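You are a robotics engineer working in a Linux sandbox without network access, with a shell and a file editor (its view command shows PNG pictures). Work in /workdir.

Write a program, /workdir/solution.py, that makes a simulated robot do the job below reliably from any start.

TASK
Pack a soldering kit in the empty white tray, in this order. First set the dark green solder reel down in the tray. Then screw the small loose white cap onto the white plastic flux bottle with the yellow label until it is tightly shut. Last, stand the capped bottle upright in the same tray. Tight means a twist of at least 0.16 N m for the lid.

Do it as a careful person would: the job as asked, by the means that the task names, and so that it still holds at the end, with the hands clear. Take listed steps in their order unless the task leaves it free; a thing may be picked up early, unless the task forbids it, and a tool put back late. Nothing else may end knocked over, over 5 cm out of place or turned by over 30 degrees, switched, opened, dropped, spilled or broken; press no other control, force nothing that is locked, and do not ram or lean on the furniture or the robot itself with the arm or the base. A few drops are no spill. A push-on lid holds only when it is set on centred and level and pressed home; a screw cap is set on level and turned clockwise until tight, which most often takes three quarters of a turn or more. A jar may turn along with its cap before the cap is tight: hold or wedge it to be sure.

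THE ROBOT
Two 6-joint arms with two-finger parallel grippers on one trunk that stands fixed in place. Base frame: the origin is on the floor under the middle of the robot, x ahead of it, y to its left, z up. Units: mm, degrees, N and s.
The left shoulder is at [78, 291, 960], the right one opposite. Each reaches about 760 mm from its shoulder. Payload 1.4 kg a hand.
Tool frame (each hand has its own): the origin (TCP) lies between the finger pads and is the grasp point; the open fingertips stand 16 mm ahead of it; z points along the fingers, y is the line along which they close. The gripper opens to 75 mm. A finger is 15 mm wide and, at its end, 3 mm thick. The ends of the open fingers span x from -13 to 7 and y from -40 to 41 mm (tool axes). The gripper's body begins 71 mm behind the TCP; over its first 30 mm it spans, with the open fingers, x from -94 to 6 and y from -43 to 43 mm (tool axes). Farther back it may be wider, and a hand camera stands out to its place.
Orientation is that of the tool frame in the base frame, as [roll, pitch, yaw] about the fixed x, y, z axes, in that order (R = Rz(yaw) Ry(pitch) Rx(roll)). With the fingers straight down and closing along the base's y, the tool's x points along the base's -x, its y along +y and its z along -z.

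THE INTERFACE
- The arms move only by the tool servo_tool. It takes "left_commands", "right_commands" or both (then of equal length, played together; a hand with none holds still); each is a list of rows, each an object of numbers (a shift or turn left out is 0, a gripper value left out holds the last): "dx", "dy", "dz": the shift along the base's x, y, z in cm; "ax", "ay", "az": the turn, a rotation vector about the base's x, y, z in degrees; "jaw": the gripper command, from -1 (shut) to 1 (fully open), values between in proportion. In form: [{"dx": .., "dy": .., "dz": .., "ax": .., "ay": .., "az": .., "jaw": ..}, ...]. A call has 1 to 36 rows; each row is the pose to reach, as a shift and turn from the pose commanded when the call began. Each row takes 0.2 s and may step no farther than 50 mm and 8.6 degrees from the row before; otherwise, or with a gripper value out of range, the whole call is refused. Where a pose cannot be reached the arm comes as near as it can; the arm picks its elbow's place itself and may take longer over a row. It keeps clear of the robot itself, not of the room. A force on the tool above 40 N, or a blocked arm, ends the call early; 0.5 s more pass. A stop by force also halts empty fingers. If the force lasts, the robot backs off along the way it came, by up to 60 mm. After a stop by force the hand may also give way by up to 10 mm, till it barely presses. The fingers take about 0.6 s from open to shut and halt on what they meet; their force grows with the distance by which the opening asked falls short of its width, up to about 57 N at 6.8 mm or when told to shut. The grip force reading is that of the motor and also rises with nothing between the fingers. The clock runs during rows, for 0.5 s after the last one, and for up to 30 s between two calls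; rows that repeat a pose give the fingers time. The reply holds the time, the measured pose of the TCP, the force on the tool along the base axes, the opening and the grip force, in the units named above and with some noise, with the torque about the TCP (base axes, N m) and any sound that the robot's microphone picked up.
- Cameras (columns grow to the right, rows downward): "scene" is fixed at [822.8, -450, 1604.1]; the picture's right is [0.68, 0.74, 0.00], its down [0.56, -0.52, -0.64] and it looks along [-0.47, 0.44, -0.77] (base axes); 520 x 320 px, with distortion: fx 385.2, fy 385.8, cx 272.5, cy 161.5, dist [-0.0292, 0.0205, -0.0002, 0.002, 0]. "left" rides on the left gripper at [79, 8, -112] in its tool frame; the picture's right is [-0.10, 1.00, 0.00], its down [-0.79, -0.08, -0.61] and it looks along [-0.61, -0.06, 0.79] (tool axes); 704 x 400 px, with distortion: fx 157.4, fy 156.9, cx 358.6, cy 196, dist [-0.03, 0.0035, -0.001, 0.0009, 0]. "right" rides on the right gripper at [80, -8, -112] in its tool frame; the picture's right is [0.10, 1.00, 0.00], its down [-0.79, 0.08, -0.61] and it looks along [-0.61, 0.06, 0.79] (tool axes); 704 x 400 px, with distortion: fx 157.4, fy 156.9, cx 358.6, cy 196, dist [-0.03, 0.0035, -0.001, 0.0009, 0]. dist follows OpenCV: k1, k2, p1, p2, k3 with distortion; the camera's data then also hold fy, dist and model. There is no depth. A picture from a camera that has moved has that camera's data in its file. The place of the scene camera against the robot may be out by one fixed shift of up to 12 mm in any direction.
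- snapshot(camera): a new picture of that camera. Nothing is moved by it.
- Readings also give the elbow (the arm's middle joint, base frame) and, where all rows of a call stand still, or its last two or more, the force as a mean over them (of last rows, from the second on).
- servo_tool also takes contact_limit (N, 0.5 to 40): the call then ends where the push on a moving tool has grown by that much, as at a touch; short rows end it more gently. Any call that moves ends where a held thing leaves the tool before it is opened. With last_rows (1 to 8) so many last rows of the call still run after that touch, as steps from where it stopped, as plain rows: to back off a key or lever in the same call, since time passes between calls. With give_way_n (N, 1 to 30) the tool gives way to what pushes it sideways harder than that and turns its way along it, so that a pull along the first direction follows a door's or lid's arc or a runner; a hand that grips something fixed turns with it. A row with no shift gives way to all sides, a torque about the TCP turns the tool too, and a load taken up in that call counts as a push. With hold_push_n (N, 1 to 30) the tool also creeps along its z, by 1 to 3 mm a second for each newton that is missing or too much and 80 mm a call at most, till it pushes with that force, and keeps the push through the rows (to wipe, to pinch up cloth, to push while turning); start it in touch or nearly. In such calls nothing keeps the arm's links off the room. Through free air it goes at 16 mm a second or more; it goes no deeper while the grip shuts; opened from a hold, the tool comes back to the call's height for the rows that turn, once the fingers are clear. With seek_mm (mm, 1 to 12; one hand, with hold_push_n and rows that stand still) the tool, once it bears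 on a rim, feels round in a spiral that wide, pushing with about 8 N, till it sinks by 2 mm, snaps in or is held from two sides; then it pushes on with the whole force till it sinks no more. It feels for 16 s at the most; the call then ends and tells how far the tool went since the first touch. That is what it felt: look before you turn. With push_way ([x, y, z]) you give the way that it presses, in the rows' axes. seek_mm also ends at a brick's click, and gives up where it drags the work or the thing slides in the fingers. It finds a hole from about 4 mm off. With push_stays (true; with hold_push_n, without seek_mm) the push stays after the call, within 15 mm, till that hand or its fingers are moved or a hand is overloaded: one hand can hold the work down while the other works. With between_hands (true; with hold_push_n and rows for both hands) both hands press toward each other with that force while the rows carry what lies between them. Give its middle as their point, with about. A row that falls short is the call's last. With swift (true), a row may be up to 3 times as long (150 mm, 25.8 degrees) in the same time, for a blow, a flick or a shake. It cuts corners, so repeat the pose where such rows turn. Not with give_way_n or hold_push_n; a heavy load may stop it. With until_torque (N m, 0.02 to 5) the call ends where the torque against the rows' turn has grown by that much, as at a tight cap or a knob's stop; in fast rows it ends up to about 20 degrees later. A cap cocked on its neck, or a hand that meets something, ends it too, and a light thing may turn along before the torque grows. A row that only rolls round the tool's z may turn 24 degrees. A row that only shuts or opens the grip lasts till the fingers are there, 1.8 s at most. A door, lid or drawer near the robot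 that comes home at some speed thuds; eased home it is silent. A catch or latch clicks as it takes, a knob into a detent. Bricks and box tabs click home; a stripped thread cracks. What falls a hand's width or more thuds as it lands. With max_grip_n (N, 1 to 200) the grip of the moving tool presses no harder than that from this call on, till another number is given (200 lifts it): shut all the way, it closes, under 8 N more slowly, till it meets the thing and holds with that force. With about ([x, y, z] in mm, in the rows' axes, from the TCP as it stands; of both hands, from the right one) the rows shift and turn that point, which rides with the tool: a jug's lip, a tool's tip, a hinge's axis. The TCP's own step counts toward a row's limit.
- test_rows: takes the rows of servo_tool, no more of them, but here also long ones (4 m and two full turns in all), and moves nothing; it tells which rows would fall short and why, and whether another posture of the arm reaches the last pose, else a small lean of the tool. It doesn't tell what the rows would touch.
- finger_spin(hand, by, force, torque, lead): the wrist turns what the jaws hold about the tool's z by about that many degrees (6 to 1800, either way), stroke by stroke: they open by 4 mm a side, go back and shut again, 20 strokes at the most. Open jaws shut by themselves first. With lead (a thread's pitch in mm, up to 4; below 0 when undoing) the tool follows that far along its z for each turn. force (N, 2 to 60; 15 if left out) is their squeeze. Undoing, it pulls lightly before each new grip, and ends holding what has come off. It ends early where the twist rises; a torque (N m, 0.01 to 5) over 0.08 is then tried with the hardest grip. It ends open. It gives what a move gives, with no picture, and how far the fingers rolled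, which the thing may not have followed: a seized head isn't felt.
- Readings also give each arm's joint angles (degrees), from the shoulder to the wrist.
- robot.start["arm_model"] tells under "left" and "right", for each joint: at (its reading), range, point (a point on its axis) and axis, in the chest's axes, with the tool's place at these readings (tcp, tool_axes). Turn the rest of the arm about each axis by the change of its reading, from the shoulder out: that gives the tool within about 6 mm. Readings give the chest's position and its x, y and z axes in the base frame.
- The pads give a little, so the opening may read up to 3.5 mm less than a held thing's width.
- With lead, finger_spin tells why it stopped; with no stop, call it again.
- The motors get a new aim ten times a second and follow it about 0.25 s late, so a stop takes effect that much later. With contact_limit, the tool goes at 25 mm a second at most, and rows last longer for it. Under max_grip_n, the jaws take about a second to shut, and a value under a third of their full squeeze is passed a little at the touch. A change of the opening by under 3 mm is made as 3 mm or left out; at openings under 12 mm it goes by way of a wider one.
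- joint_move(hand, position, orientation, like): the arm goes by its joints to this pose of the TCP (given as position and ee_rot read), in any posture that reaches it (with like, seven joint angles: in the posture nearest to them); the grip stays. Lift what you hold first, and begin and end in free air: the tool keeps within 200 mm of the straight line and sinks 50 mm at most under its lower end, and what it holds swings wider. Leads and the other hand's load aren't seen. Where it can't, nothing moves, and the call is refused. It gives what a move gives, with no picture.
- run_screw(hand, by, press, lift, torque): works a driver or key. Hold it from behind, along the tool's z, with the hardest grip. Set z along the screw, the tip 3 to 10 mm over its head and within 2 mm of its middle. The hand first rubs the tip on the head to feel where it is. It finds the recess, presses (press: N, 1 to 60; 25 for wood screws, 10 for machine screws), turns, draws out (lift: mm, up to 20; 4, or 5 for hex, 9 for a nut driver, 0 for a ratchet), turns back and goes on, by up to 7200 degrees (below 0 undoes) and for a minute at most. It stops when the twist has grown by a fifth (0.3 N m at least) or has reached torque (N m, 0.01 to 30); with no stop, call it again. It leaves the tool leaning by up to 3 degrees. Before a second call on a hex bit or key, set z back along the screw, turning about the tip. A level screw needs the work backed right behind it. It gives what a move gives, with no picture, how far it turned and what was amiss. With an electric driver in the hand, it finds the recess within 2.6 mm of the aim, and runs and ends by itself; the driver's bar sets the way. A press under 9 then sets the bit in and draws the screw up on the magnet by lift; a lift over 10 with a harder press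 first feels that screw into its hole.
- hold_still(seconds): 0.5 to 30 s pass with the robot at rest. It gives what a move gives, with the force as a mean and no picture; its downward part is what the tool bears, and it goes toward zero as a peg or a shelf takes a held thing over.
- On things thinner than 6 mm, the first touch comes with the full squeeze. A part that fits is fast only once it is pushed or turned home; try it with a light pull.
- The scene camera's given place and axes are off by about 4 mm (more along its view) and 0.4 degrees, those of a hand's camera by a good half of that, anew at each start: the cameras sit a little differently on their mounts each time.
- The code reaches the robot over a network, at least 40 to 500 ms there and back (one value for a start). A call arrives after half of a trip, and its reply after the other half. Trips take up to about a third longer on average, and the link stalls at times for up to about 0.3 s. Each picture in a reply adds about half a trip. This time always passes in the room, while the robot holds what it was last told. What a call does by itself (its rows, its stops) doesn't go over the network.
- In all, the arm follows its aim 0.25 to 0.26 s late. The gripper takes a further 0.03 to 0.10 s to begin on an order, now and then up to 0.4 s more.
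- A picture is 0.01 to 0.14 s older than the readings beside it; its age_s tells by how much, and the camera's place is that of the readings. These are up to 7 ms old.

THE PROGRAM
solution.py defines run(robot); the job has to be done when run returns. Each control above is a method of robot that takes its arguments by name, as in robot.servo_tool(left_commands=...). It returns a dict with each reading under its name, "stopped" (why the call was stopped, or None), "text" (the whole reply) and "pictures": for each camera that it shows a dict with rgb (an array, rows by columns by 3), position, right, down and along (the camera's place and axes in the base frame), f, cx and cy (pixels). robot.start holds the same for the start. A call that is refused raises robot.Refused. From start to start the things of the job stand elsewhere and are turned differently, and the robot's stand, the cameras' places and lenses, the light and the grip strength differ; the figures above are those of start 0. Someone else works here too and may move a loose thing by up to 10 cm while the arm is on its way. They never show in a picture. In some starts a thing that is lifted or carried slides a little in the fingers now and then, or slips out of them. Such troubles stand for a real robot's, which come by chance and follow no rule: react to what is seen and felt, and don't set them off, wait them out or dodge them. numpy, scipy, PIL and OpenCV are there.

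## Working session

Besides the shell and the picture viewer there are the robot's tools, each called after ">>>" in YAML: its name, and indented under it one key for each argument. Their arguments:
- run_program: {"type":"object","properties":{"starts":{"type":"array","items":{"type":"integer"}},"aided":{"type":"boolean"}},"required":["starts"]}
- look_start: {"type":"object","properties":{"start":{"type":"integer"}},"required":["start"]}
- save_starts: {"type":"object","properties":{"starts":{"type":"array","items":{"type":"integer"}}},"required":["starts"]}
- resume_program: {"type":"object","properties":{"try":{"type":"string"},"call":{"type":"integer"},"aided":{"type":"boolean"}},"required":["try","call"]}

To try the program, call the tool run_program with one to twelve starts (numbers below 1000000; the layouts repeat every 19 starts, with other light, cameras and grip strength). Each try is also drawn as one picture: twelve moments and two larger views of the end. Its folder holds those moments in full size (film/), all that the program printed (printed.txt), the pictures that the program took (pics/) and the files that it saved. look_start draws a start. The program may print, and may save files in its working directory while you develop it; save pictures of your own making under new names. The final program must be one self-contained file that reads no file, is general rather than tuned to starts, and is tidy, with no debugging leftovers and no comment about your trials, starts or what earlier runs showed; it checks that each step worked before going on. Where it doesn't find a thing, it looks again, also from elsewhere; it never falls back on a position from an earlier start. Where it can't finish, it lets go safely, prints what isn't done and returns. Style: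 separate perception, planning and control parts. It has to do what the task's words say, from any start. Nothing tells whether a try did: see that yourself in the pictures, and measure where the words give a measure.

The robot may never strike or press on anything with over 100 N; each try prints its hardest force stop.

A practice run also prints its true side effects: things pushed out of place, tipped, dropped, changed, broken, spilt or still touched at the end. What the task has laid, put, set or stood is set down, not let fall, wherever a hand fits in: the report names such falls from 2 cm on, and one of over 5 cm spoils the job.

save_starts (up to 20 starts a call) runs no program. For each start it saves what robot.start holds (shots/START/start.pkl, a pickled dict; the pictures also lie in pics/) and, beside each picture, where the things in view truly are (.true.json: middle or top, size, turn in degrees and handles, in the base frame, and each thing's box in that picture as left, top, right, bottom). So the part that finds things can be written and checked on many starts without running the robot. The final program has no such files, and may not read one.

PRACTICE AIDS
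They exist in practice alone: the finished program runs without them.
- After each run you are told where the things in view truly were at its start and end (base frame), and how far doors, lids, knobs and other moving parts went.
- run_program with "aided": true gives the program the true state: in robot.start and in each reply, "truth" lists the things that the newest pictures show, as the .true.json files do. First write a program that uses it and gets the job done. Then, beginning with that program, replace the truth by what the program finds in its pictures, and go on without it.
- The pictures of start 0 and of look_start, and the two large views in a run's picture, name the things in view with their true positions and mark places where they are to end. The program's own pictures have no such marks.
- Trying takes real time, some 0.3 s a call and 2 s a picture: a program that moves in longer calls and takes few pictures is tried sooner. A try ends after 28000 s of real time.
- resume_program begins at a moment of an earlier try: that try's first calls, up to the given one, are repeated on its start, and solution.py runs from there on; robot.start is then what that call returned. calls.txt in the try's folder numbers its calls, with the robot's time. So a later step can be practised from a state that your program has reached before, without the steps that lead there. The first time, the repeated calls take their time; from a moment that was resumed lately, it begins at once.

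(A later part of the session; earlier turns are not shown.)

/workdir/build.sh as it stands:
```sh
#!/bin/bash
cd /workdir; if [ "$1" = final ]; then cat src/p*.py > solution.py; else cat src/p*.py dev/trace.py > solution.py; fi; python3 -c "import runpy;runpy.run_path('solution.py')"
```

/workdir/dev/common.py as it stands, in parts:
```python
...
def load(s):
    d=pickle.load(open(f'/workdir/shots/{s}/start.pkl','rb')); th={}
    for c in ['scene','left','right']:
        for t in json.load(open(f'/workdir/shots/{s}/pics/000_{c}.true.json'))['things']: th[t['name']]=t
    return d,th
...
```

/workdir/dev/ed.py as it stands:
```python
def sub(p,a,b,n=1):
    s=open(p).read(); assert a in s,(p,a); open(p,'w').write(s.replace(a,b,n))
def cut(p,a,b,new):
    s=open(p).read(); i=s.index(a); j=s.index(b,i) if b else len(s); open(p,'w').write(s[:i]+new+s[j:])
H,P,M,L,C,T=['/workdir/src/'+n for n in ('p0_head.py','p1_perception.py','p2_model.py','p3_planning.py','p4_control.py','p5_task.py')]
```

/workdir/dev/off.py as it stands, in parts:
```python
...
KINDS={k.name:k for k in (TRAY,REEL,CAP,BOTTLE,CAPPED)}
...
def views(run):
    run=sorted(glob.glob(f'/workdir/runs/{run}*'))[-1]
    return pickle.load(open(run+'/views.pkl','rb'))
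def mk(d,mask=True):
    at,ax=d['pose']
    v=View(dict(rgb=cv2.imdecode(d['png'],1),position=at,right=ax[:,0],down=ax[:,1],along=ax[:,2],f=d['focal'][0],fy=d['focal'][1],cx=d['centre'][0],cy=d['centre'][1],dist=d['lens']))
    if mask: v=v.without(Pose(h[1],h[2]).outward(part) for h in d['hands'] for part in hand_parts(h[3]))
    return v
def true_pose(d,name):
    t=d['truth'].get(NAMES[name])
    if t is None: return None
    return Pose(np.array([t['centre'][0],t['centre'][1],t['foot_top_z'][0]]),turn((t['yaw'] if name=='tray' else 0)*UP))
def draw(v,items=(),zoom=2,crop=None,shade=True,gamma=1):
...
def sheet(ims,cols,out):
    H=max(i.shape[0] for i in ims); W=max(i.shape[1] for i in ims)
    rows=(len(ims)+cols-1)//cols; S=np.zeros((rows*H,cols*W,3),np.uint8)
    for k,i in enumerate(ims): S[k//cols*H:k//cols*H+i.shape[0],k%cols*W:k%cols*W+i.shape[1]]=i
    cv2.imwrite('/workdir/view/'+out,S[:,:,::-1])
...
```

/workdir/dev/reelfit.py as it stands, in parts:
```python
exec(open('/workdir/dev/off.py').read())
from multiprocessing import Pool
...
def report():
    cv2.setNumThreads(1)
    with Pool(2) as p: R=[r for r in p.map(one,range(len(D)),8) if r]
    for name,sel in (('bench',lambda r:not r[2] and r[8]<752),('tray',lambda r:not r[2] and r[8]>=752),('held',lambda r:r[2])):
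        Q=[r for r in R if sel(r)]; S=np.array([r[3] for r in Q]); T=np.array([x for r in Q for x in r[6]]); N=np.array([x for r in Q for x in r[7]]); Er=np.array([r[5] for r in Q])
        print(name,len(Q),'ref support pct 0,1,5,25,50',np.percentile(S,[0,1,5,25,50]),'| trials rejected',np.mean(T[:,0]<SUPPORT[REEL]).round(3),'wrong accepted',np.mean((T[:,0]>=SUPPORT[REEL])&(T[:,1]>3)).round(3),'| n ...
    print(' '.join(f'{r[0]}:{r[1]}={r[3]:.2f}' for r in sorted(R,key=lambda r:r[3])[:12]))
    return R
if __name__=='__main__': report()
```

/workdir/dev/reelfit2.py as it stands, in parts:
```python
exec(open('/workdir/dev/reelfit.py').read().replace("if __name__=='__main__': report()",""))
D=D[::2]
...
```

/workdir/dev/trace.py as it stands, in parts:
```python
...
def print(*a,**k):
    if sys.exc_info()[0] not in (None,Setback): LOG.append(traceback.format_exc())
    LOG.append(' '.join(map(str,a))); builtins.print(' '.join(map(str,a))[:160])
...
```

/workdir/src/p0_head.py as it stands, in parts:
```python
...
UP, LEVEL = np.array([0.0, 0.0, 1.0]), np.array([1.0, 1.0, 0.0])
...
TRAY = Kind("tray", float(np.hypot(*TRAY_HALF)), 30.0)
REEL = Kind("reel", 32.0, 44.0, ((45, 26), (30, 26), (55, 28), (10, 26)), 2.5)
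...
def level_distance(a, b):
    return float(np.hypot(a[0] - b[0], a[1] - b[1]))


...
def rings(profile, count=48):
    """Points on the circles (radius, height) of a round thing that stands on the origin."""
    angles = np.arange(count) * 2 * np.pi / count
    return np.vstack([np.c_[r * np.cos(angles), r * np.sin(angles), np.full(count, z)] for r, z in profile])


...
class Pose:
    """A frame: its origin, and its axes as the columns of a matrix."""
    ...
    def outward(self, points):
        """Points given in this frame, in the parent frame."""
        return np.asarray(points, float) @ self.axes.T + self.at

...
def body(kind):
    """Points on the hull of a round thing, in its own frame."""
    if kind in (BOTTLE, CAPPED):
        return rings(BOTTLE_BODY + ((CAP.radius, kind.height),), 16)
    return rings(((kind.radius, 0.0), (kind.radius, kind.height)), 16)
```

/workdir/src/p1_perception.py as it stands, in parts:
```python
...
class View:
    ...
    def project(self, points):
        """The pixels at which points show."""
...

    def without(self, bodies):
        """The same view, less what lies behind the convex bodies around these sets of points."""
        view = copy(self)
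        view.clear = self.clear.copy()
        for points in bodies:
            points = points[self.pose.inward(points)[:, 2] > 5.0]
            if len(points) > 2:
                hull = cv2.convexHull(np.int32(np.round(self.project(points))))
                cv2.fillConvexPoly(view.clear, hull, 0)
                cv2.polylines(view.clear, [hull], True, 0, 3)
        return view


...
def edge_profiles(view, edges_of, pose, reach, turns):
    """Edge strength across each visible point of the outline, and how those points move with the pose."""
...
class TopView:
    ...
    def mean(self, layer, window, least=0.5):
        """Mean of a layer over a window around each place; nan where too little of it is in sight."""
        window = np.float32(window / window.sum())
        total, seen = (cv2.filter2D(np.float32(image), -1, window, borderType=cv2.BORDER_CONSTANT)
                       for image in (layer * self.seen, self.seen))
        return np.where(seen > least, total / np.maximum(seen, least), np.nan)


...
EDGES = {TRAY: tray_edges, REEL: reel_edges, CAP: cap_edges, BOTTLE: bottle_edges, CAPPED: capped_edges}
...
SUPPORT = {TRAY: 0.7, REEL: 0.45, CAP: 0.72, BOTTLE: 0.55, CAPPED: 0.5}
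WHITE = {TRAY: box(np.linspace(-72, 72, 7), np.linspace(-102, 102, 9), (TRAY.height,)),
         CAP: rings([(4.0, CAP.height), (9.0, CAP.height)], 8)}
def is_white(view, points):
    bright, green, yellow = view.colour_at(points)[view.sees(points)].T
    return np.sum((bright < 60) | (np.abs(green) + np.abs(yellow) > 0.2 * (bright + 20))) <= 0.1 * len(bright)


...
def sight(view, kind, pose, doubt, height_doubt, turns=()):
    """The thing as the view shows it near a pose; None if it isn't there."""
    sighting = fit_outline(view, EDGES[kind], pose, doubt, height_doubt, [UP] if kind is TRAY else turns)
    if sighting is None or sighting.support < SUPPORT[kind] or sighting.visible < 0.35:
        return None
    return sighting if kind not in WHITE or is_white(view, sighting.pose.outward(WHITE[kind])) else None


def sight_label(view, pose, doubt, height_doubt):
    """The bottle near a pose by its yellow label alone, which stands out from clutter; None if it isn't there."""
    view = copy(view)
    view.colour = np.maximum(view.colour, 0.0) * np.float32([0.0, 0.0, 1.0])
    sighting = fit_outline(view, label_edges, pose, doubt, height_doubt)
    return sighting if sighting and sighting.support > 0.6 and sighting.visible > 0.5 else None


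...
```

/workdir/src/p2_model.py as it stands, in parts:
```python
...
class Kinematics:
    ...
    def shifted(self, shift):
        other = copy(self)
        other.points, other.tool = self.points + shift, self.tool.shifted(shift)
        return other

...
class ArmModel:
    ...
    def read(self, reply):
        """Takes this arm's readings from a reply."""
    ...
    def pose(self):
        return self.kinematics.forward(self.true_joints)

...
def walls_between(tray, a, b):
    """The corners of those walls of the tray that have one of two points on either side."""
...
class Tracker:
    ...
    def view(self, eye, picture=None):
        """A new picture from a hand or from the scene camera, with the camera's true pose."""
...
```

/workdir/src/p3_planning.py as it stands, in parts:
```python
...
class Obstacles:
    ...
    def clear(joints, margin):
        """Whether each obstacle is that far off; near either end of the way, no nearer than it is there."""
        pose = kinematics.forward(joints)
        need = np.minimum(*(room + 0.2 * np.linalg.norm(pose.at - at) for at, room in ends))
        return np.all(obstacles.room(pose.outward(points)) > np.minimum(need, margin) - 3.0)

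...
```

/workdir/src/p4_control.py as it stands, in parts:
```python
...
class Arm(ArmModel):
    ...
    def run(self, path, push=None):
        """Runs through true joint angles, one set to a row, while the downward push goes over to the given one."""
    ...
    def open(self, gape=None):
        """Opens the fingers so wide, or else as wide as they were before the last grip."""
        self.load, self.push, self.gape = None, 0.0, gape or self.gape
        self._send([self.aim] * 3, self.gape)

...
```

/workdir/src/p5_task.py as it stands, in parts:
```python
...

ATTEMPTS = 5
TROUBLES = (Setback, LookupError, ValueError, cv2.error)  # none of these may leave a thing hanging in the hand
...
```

View /workdir/view/a.png

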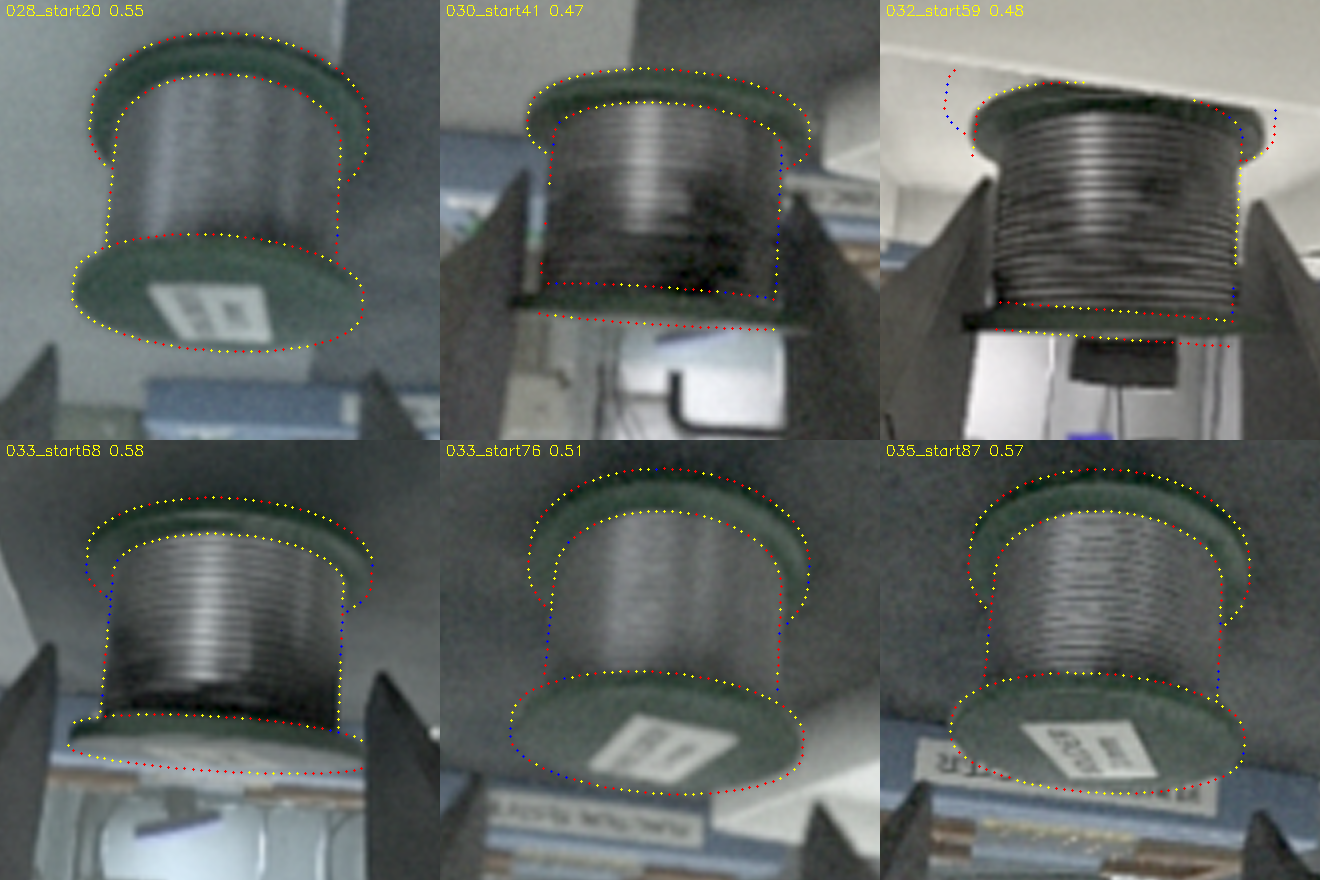

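```bash
cd /workdir && cat > dev/reelfit3.py <<'E'
exec(open('/workdir/dev/reelfit.py').read().replace("if __name__=='__main__': report()",""))
D=D[::2]
_fit=fit_outline
W=None
def fit_outline(view,*a,**k):
    if not hasattr(view,'alt'):
        w,mode=W
        v=view.alt=copy(view); v.colour=view.colour*np.float32(w)
        if mode=='pyr': v.colour=cv2.pyrDown(v.colour); v.clear=view.clear[::2,::2]; v.focal=view.focal/2; v.centre=view.centre/2
        elif mode=='area': v.colour=cv2.resize(v.colour,None,fx=.5,fy=.5,interpolation=cv2.INTER_AREA); v.clear=view.clear[::2,::2]; v.focal=view.focal/2; v.centre=(view.centre-.5)/2
        else: v.colour=cv2.GaussianBlur(v.colour,(0,0),mode)
    return _fit(view.alt,*a,**k)
OPT={'a':([1,1,1],'pyr'),'b':([0.3,2,0.2],'pyr'),'c':([0.3,2,0.2],'area'),'d':([0.4,3,0.3],1.0),'e':([0.5,2,0.3],'pyr'),'f':([0.2,2,0.1],'pyr')}
for k in sys.argv[1:]:
    W=OPT[k]; print('==',k,W); report()
E
time OMP_NUM_THREADS=1 python3 dev/reelfit3.py a b c d e f | cut -c1-230
```

```text
== a ([1, 1, 1], 'pyr')
bench 122 ref support pct 0,1,5,25,50 [0.44 0.5  0.53 0.59 0.65] | trials rejected 0.082 wrong accepted 0.154 | neg pct 50,99,100 [0.26 0.56 0.65] | err mean [ 1.02 -1.12 -0.13] sd [2.81 2.42 2.49]
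tray 68 ref support pct 0,1,5,25,50 [0.63 0.64 0.7  0.79 0.83] | trials rejected 0.0 wrong accepted 0.04 | neg pct 50,99,100 [0.3  0.55 0.62] | err mean [ 1.72 -0.99 -0.92] sd [2.15 2.73 0.65]
held 127 ref support pct 0,1,5,25,50 [0.51 0.52 0.57 0.67 0.74] | trials rejected 0.01 wrong accepted 0.222 | neg pct 50,99,100 [0.36 0.64 0.72] | err mean [ 1.3  -0.64  0.32] sd [4.4  2.91 1.98]
028_start22:9=0.44 032_start56:11=0.49 031_start51:17=0.51 031_start48:16=0.52 033_start68:15=0.52 028_start31:12=0.52 031_start53:31=0.53 030_start41:11=0.53 031_start53:11=0.53 033_start76:14=0.53 031_start51:9=0.53 031_start36:
== b ([0.3, 2, 0.2], 'pyr')
bench 122 ref support pct 0,1,5,25,50 [0.61 0.67 0.76 0.82 0.86] | trials rejected 0.0 wrong accepted 0.027 | neg pct 50,99,100 [0.21 0.54 0.57] | err mean [ 1.23 -1.24 -0.82] sd [1.89 2.14 1.14]
tray 68 ref support pct 0,1,5,25,50 [0.76 0.77 0.81 0.87 0.91] | trials rejected 0.0 wrong accepted 0.004 | neg pct 50,99,100 [0.22 0.46 0.57] | err mean [ 1.61 -0.84 -0.75] sd [2.1  2.56 0.64]
held 127 ref support pct 0,1,5,25,50 [0.44 0.64 0.66 0.74 0.79] | trials rejected 0.008 wrong accepted 0.079 | neg pct 50,99,100 [0.31 0.6  0.8 ] | err mean [ 1.37 -0.41  0.22] sd [2.95 2.84 1.45]
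031_start51:17=0.44 033_start76:14=0.61 032_start59:16=0.63 033_start68:15=0.64 032_start49:12=0.65 033_start66:17=0.65 028_start31:12=0.66 031_start48:22=0.66 031_start45:12=0.67 031_start53:25=0.67 031_start53:33=0.67 032_start5
== c ([0.3, 2, 0.2], 'area')
bench 122 ref support pct 0,1,5,25,50 [0.65 0.69 0.77 0.83 0.86] | trials rejected 0.0 wrong accepted 0.029 | neg pct 50,99,100 [0.26 0.56 0.62] | err mean [ 1.19 -1.2  -0.8 ] sd [1.89 2.11 1.15]
tray 68 ref support pct 0,1,5,25,50 [0.77 0.78 0.82 0.87 0.91] | trials rejected 0.0 wrong accepted 0.011 | neg pct 50,99,100 [0.27 0.52 0.62] | err mean [ 1.63 -0.9  -0.77] sd [2.11 2.61 0.63]
held 127 ref support pct 0,1,5,25,50 [0.48 0.62 0.69 0.75 0.8 ] | trials rejected 0.0 wrong accepted 0.108 | neg pct 50,99,100 [0.35 0.65 0.75] | err mean [ 1.53 -0.32  0.13] sd [2.66 2.75 1.44]
031_start51:17=0.48 032_start59:16=0.62 031_start48:22=0.62 032_start58:17=0.65 033_start76:14=0.65 033_start66:17=0.69 031_start53:11=0.69 032_start60:12=0.69 030_start41:13=0.69 035_start88:12=0.69 031_start53:25=0.70 030_start4
== d ([0.4, 3, 0.3], 1.0)
bench 122 ref support pct 0,1,5,25,50 [0.44 0.52 0.6  0.67 0.76] | trials rejected 0.014 wrong accepted 0.006 | neg pct 50,99,100 [0.14 0.41 0.45] | err mean [ 1.27 -1.18 -0.88] sd [1.9  2.11 1.16]
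tray 69 ref support pct 0,1,5,25,50 [0.56 0.57 0.67 0.79 0.83] | trials rejected 0.0 wrong accepted 0.0 | neg pct 50,99,100 [0.16 0.39 0.47] | err mean [ 1.75 -0.95 -0.91] sd [2.12 2.65 0.69]
held 127 ref support pct 0,1,5,25,50 [0.47 0.49 0.57 0.65 0.71] | trials rejected 0.01 wrong accepted 0.081 | neg pct 50,99,100 [0.22 0.46 0.53] | err mean [ 1.74 -0.2   0.08] sd [2.08 2.72 1.21]
033_start76:14=0.44 032_start59:16=0.47 031_start53:31=0.49 031_start53:25=0.52 033_start76:19=0.52 030_start41:13=0.54 035_start87:15=0.54 028_start20:12=0.55 030_start41:19=0.56 033_start68:48=0.56 030_start37:48=0.57 033_start7
== e ([0.5, 2, 0.3], 'pyr')
bench 122 ref support pct 0,1,5,25,50 [0.6  0.63 0.68 0.8  0.85] | trials rejected 0.002 wrong accepted 0.064 | neg pct 50,99,100 [0.24 0.53 0.61] | err mean [ 0.93 -1.22 -0.66] sd [2.51 2.09 1.48]
tray 68 ref support pct 0,1,5,25,50 [0.63 0.71 0.79 0.86 0.89] | trials rejected 0.0 wrong accepted 0.018 | neg pct 50,99,100 [0.24 0.51 0.61] | err mean [ 1.62 -0.85 -0.75] sd [2.11 2.52 0.63]
held 127 ref support pct 0,1,5,25,50 [0.47 0.63 0.68 0.76 0.8 ] | trials rejected 0.0 wrong accepted 0.134 | neg pct 50,99,100 [0.34 0.64 0.73] | err mean [ 1.33 -0.47  0.26] sd [3.13 2.86 1.55]
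031_start51:17=0.47 030_start30:11=0.60 031_start48:16=0.62 031_start48:22=0.63 031_start53:25=0.63 033_start73:37=0.63 028_start22:9=0.64 031_start53:31=0.64 031_start53:11=0.64 033_start68:15=0.65 032_start49:12=0.66 033_start76
== f ([0.2, 2, 0.1], 'pyr')
bench 122 ref support pct 0,1,5,25,50 [0.62 0.66 0.71 0.83 0.86] | trials rejected 0.0 wrong accepted 0.023 | neg pct 50,99,100 [0.2  0.51 0.56] | err mean [ 1.39 -1.21 -0.89] sd [1.71 2.1  1.05]
tray 68 ref support pct 0,1,5,25,50 [0.8  0.8  0.81 0.87 0.92] | trials rejected 0.0 wrong accepted 0.007 | neg pct 50,99,100 [0.21 0.46 0.57] | err mean [ 1.65 -0.86 -0.79] sd [2.09 2.6  0.65]
held 127 ref support pct 0,1,5,25,50 [0.59 0.61 0.65 0.73 0.78] | trials rejected 0.0 wrong accepted 0.081 | neg pct 50,99,100 [0.29 0.59 0.69] | err mean [ 1.87 -0.17  0.01] sd [2.1  2.68 1.19]
031_start51:17=0.59 033_start66:17=0.61 033_start76:14=0.62 032_start59:16=0.63 031_start53:33=0.64 032_start49:12=0.64 030_start34:12=0.64 032_start60:14=0.65 032_start60:12=0.66 031_start53:25=0.66 031_start53:11=0.66 028_start2
real	3m33.284s
user	6m53.291s
sys	0m6.878s
```

```bash
cd /workdir && python3 - <<'E'
exec(open('dev/ed.py').read())
sub(P,'''    def without(self, bodies):''','''    def weighted(self, weights):
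        """The same view, with these weights on brightness, greenness and yellowness."""
        view = copy(self)
        view.colour = self.colour * np.float32(weights)
        return view

    def halved(self):
        """The same view at half the size, which evens out grain and fine patterns."""
        view = copy(self)
        view.colour, view.clear = cv2.pyrDown(self.colour), self.clear[::2, ::2]
        view.focal, view.centre = self.focal / 2, self.centre / 2
        return view

    def without(self, bodies):''')
sub(P,'''    sighting = fit_outline(view, EDGES[kind], pose, doubt, height_doubt, [UP] if kind is TRAY else turns)
    if sighting is None or sighting.support < SUPPORT[kind] or sighting.visible < 0.35:
''','''    support = SUPPORT[kind]
    if kind is REEL and np.linalg.norm(pose.at - view.pose.at) < 230.0:
        view, support = view.weighted([0.2, 2.0, 0.1]).halved(), 0.58  # only their green sets its flanges off the mat
    sighting = fit_outline(view, EDGES[kind], pose, doubt, height_doubt, [UP] if kind is TRAY else turns)
    if sighting is None or sighting.support < support or sighting.visible < 0.35:
''')
sub(P,'''    view = copy(view)
    view.colour = np.maximum(view.colour, 0.0) * np.float32([0.0, 0.0, 1.0])
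''','''    view = view.weighted([0.0, 0.0, 1.0])
    view.colour = np.maximum(view.colour, 0.0)
''')
sub(T,"ATTEMPTS = 5","ATTEMPTS = 8")
E
cat > dev/fitstress.py <<'E'
"""how often sight() rejects or misplaces a thing from a slightly wrong guess"""
exec(open('/workdir/dev/off.py').read())
from multiprocessing import Pool
import os
def job(run):
    out=[]; rng=np.random.default_rng(0)
    for i,d in enumerate(pickle.load(open(run+'/views.pkl','rb'))):
        v0=None
        for name in d['kinds']:
            if name not in ONLY or name not in d['places']: continue
            t=true_pose(d,name); K=KINDS[name]
            if t is None or level_distance(t.at,d['places'][name][0])>10: continue
            dist=np.linalg.norm(t.at+K.height/2*UP-d['pose'][0])
            if not LO<dist<HI: continue
            v0=v0 or mk(d); tray=d['places'].get('tray')
            cov=walls_between(Pose(*tray),v0.pose.at,t.at) if tray and K is not TRAY else []
            cov+=[(Pose(h[1],h[2])*Pose(h[4][1],h[4][2])).outward(body(KINDS[h[4][0]])) for h in d['hands'] if h[4]]
            cov+=[Pose(*p).outward(body(KINDS[o])) for o,p in d['places'].items() if o not in(name,'tray') and (p[0][2]>760 or level_distance(v0.pose.at,p[0])<level_distance(v0.pose.at,t.at))]
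            v=v0.without(cov)
            if edge_profiles(v,EDGES[K],t,1.5,np.zeros((0,3)))[3]<0.45: continue
            ref=max(filter(None,[sight(v,K,t.shifted(s),4,2.5) for s in np.vstack([np.zeros(3),rings([(4,0)],3)])]),key=lambda s:s.support,default=None)
            res=[ref and sight(v,K,ref.pose.shifted(rng.normal(0,1,3)*[3,3,2]),8,3) for _ in range(3)]
            out.append((run[-11:],i,name,dist,ref.support if ref else 0,[np.linalg.norm(s.pose.at-ref.pose.at) if s else -1 for s in res]))
    return out
ONLY=sys.argv[1].split(','); LO,HI=map(float,sys.argv[2:4])
def report():
    cv2.setNumThreads(1)
    runs=[r for p in sys.argv[4:] for r in sorted(glob.glob(f'/workdir/runs/{p}*')) if os.path.exists(r+'/views.pkl')]
    with Pool(2) as p: R=[x for o in p.map(job,runs,1) for x in o]
    for name in ONLY:
        Q=[r for r in R if r[2]==name]
        if not Q: continue
        S=np.array([r[4] for r in Q]); E=np.array([r[5] for r in Q])
        print(name,len(Q),'ref none',np.mean(S==0).round(3),'support 1,5,25,50',np.percentile(S[S>0],[1,5,25,50]),'rejected',np.mean(E[S>0]<0).round(3),'wrong',np.mean(E>3).round(3),'| worst',' '.join(f'{r[0]}:{r[1]}@{r[3]:.0f}={r[4]:.2f}' for r in sorted(Q,key=lambda r:r[4])[:6]))
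if __name__=='__main__': report()
E
time OMP_NUM_THREADS=1 python3 dev/fitstress.py "reel,cap,bottle,capped bottle" 0 215 031 032 033 035
```

```text
reel 211 ref none 0.005 support 1,5,25,50 [0.66 0.72 0.83 0.88] rejected 0.0 wrong 0.008 | worst 031_start48:21@140=0.00 033_start75:11@137=0.61 033_start76:14@141=0.63 031_start53:25@140=0.66 031_start53:11@137=0.66 035_start87:15@140=0.67
cap 168 ref none 0.054 support 1,5,25,50 [0.72 0.75 0.93 0.97] rejected 0.036 wrong 0.002 | worst 031_start37:20@154=0.00 031_start50:24@133=0.00 031_start53:39@163=0.00 031_start53:41@119=0.00 032_start56:20@153=0.00 033_start69:22@126=0.00
bottle 322 ref none 0.003 support 1,5,25,50 [0.57 0.65 0.78 0.85] rejected 0.018 wrong 0.0 | worst 031_start50:22@138=0.00 031_start50:30@102=0.56 032_start49:18@105=0.56 033_start74:31@116=0.57 031_start50:27@121=0.57 032_start59:19@112=0.58
capped bottle 256 ref none 0.0 support 1,5,25,50 [0.56 0.64 0.76 0.83] rejected 0.0 wrong 0.012 | worst 031_start36:46@166=0.50 033_start74:48@167=0.55 031_start50:43@133=0.56 032_start58:41@166=0.57 031_start52:35@140=0.58 032_start62:40@162=0.59
real	1m1.633s
user	1m59.736s
sys	0m1.299s
```

```bash
cd /workdir && cat > /tmp/v.py <<'E'
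exec(open('/workdir/dev/off.py').read())
pick=[('031_start37',20,'cap'),('031_start50',24,'cap'),('031_start53',39,'cap'),('031_start53',41,'cap'),('032_start56',20,'cap'),('033_start69',22,'cap'),('031_start50',22,'bottle'),('031_start48',21,'reel')]
ims=[]
for run,i,n in pick:
    d=views(run)[i]; v=mk(d); t=true_pose(d,n); K=KINDS[n]
    s=max(filter(None,(fit_outline(v,EDGES[K],t.shifted(x),4,2.5) for x in np.vstack([np.zeros(3),rings([(4,0)],4)]))),key=lambda s:s.support)
    im=draw(v,[(K,s.pose,(255,0,0))],zoom=3,crop=(v.project(t.at+K.height/2*UP),50),gamma=0.8)
    cv2.putText(im,f"{run}:{i} {s.support:.2f} {s.visible:.2f} {K not in WHITE or is_white(v,s.pose.outward(WHITE[K]))}",(3,12),0,.42,(255,255,0),1); ims.append(im)
sheet(ims,4,'a.png')
E
python3 /tmp/v.py; time OMP_NUM_THREADS=1 python3 dev/fitstress.py "reel,cap,bottle,capped bottle,tray" 215 420 031 032 033 035
```

```text
reel 454 ref none 0.0 support 1,5,25,50 [0.5  0.55 0.66 0.76] rejected 0.023 wrong 0.286 | worst 032_start60:40@415=0.48 031_start51:39@330=0.49 031_start45:17@379=0.50 031_start45:23@403=0.50 033_start76:7@400=0.50 033_start76:36@377=0.50
cap 111 ref none 0.009 support 1,5,25,50 [0.77 0.86 0.91 0.94] rejected 0.0 wrong 0.126 | worst 032_start58:18@409=0.00 033_start72:1@386=0.74 031_start50:1@387=0.77 031_start53:1@411=0.78 035_start87:20@380=0.79 033_start70:1@381=0.82
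bottle 248 ref none 0.0 support 1,5,25,50 [0.65 0.68 0.79 0.85] rejected 0.0 wrong 0.079 | worst 031_start45:23@230=0.62 032_start58:17@370=0.65 033_start76:12@385=0.65 032_start64:23@229=0.65 032_start58:19@370=0.65 031_start51:17@408=0.65
capped bottle 7 ref none 0.0 support 1,5,25,50 [0.66 0.67 0.78 0.96] rejected 0.0 wrong 0.0 | worst 031_start45:50@328=0.66 031_start45:48@329=0.70 033_start66:56@322=0.85 031_start49:74@216=0.96 031_start49:35@220=0.97 031_start49:61@219=0.97
tray 612 ref none 0.33 support 1,5,25,50 [0.75 0.82 0.89 0.95] rejected 0.038 wrong 0.066 | worst 031_start33:33@352=0.00 031_start36:17@397=0.00 031_start36:18@393=0.00 031_start36:19@373=0.00 031_start36:20@376=0.00 031_start36:21@362=0.00
real	1m2.914s
user	2m1.770s
sys	0m1.077s
```

View /workdir/view/a.png

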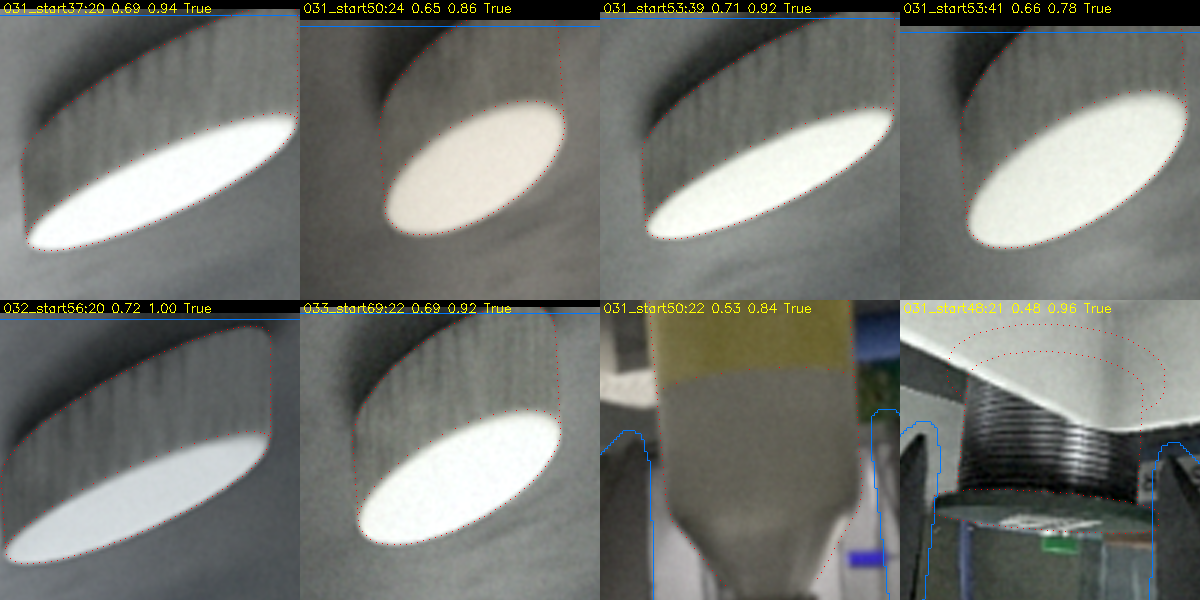

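```bash
cd /workdir && cat > /tmp/w.py <<'E'
exec(open('/workdir/dev/fitstress.py').read().replace("if __name__=='__main__': report()",""))
def sight(view,kind,pose,doubt,hd,turns=()):
    v=view.weighted(W[0]); v=v.halved() if W[1] else v
    s=fit_outline(v,EDGES[kind],pose,doubt,hd)
    return s if s and s.support>W[2] and s.visible>0.35 else None
for W in (([1,1,1],0,.45),([0.4,2,0.3],0,.45),([0.2,2,0.1],0,.45),([0.2,2,0.1],1,.58)):
    print(W); report()
E
for r in "230 330" "330 520"; do echo "== $r"; OMP_NUM_THREADS=1 python3 /tmp/w.py reel $r 032 033 035 | cut -c1-150; done
```

```text
== 230 330
([1, 1, 1], 0, 0.45)
reel 124 ref none 0.0 support 1,5,25,50 [0.56 0.62 0.72 0.84] rejected 0.013 wrong 0.129 | worst 033_start76:6@325=0.55 033_start68:23@248=0.56 032_st
([0.4, 2, 0.3], 0, 0.45)
reel 124 ref none 0.0 support 1,5,25,50 [0.57 0.61 0.76 0.84] rejected 0.0 wrong 0.07 | worst 032_start58:7@317=0.56 032_start56:20@329=0.56 033_start
([0.2, 2, 0.1], 0, 0.45)
reel 124 ref none 0.0 support 1,5,25,50 [0.52 0.61 0.75 0.8 ] rejected 0.0 wrong 0.065 | worst 032_start58:7@317=0.50 033_start75:43@258=0.51 032_star
([0.2, 2, 0.1], 1, 0.58)
reel 124 ref none 0.008 support 1,5,25,50 [0.62 0.71 0.83 0.89] rejected 0.008 wrong 0.099 | worst 033_start72:20@320=0.00 033_start75:19@328=0.59 032
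== 330 520
([1, 1, 1], 0, 0.45)
reel 242 ref none 0.008 support 1,5,25,50 [0.5  0.54 0.63 0.71] rejected 0.036 wrong 0.399 | worst 032_start57:2@495=0.00 033_start76:2@495=0.00 032_s
([0.4, 2, 0.3], 0, 0.45)
reel 242 ref none 0.0 support 1,5,25,50 [0.52 0.56 0.69 0.77] rejected 0.003 wrong 0.386 | worst 032_start58:33@438=0.49 033_start74:25@389=0.50 033_s
([0.2, 2, 0.1], 0, 0.45)
reel 242 ref none 0.0 support 1,5,25,50 [0.51 0.57 0.69 0.77] rejected 0.003 wrong 0.406 | worst 032_start64:21@397=0.51 033_start74:25@389=0.51 033_s
([0.2, 2, 0.1], 1, 0.58)
reel 242 ref none 0.161 support 1,5,25,50 [0.58 0.6  0.65 0.71] rejected 0.069 wrong 0.227 | worst 032_start49:7@444=0.00 032_start54:32@368=0.00 032_
```

```bash
cd /workdir && awk 'length > 120 {print FILENAME": "FNR": "length}' src/*.py; ./build.sh; time OMP_NUM_THREADS=1 python3 dev/replay.py 033 035 | cut -c1-170
```

```text
033_start65 views 58 {'tray': 45, 'reel': 51, 'cap': 25, 'bott': 31, 'capp': 12} rms 3.0 
033_start66 views 57 {'tray': 30, 'reel': 28, 'cap': 28, 'bott': 28, 'capp': 15} rms 2.7 
033_start67 views 43 {'tray': 39, 'reel': 37, 'cap': 15, 'bott': 21, 'capp': 12} rms 2.5 0s:bottle[8 1] 0s:tray[8 3]
033_start68 views 50 {'tray': 39, 'reel': 33, 'cap': 25, 'bott': 34, 'capp': 12} rms 2.1 
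033_start69 views 45 {'tray': 35, 'reel': 33, 'cap': 19, 'bott': 29, 'capp': 12} rms 2.4 
033_start70 views 45 {'tray': 31, 'reel': 30, 'cap': 20, 'bott': 32, 'capp': 12} rms 3.2 0s:reel[-10   0] 0s:cap[-8  2]
033_start71 views 49 {'tray': 22, 'reel': 29, 'cap': 18, 'bott': 26, 'capp': 12} rms 3.5 0s:bottle[ 8 -8] 0s:reel[ 8 -4] 0s:tray[ 7 -8]
033_start72 views 46 {'tray': 35, 'reel': 35, 'cap': 16, 'bott': 28, 'capp': 12} rms 3.1 0s:bottle[3 9] 0s:reel[-1  9] 0s:cap[3 9] 0s:tray[4 7]
033_start73 views 39 {'tray': 37, 'reel': 32, 'cap': 15, 'bott': 18, 'capp': 12} rms 3.6 0s:bottle[-4 10] 0s:reel[-6  7] 0s:cap[-4 12] 0s:tray[-8 15] 2r:bottle[-6  6]
033_start74 views 49 {'tray': 30, 'reel': 31, 'cap': 25, 'bott': 30, 'capp': 12} rms 2.9 0s:reel[-3  8]
033_start75 views 44 {'tray': 35, 'reel': 28, 'cap': 17, 'bott': 26, 'capp': 12} rms 4.0 0s:bottle[ 9 10] 0s:reel[7 8] 0s:cap[ 7 10] 0s:tray[-1 12] 1l:reel[10 11]
033_start76 views 41 {'tray': 36, 'reel': 31, 'cap': 18, 'bott': 26, 'capp': 12} rms 2.3 0s:tray[-14   1]
035_start87 views 51 {'tray': 38, 'reel': 37, 'cap': 21, 'bott': 28, 'capp': 12} rms 1.9 
035_start88 views 45 {'tray': 36, 'reel': 33, 'cap': 17, 'bott': 29, 'capp': 12} rms 1.9 
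real	1m54.357s
user	3m42.880s
sys	0m1.211s
```

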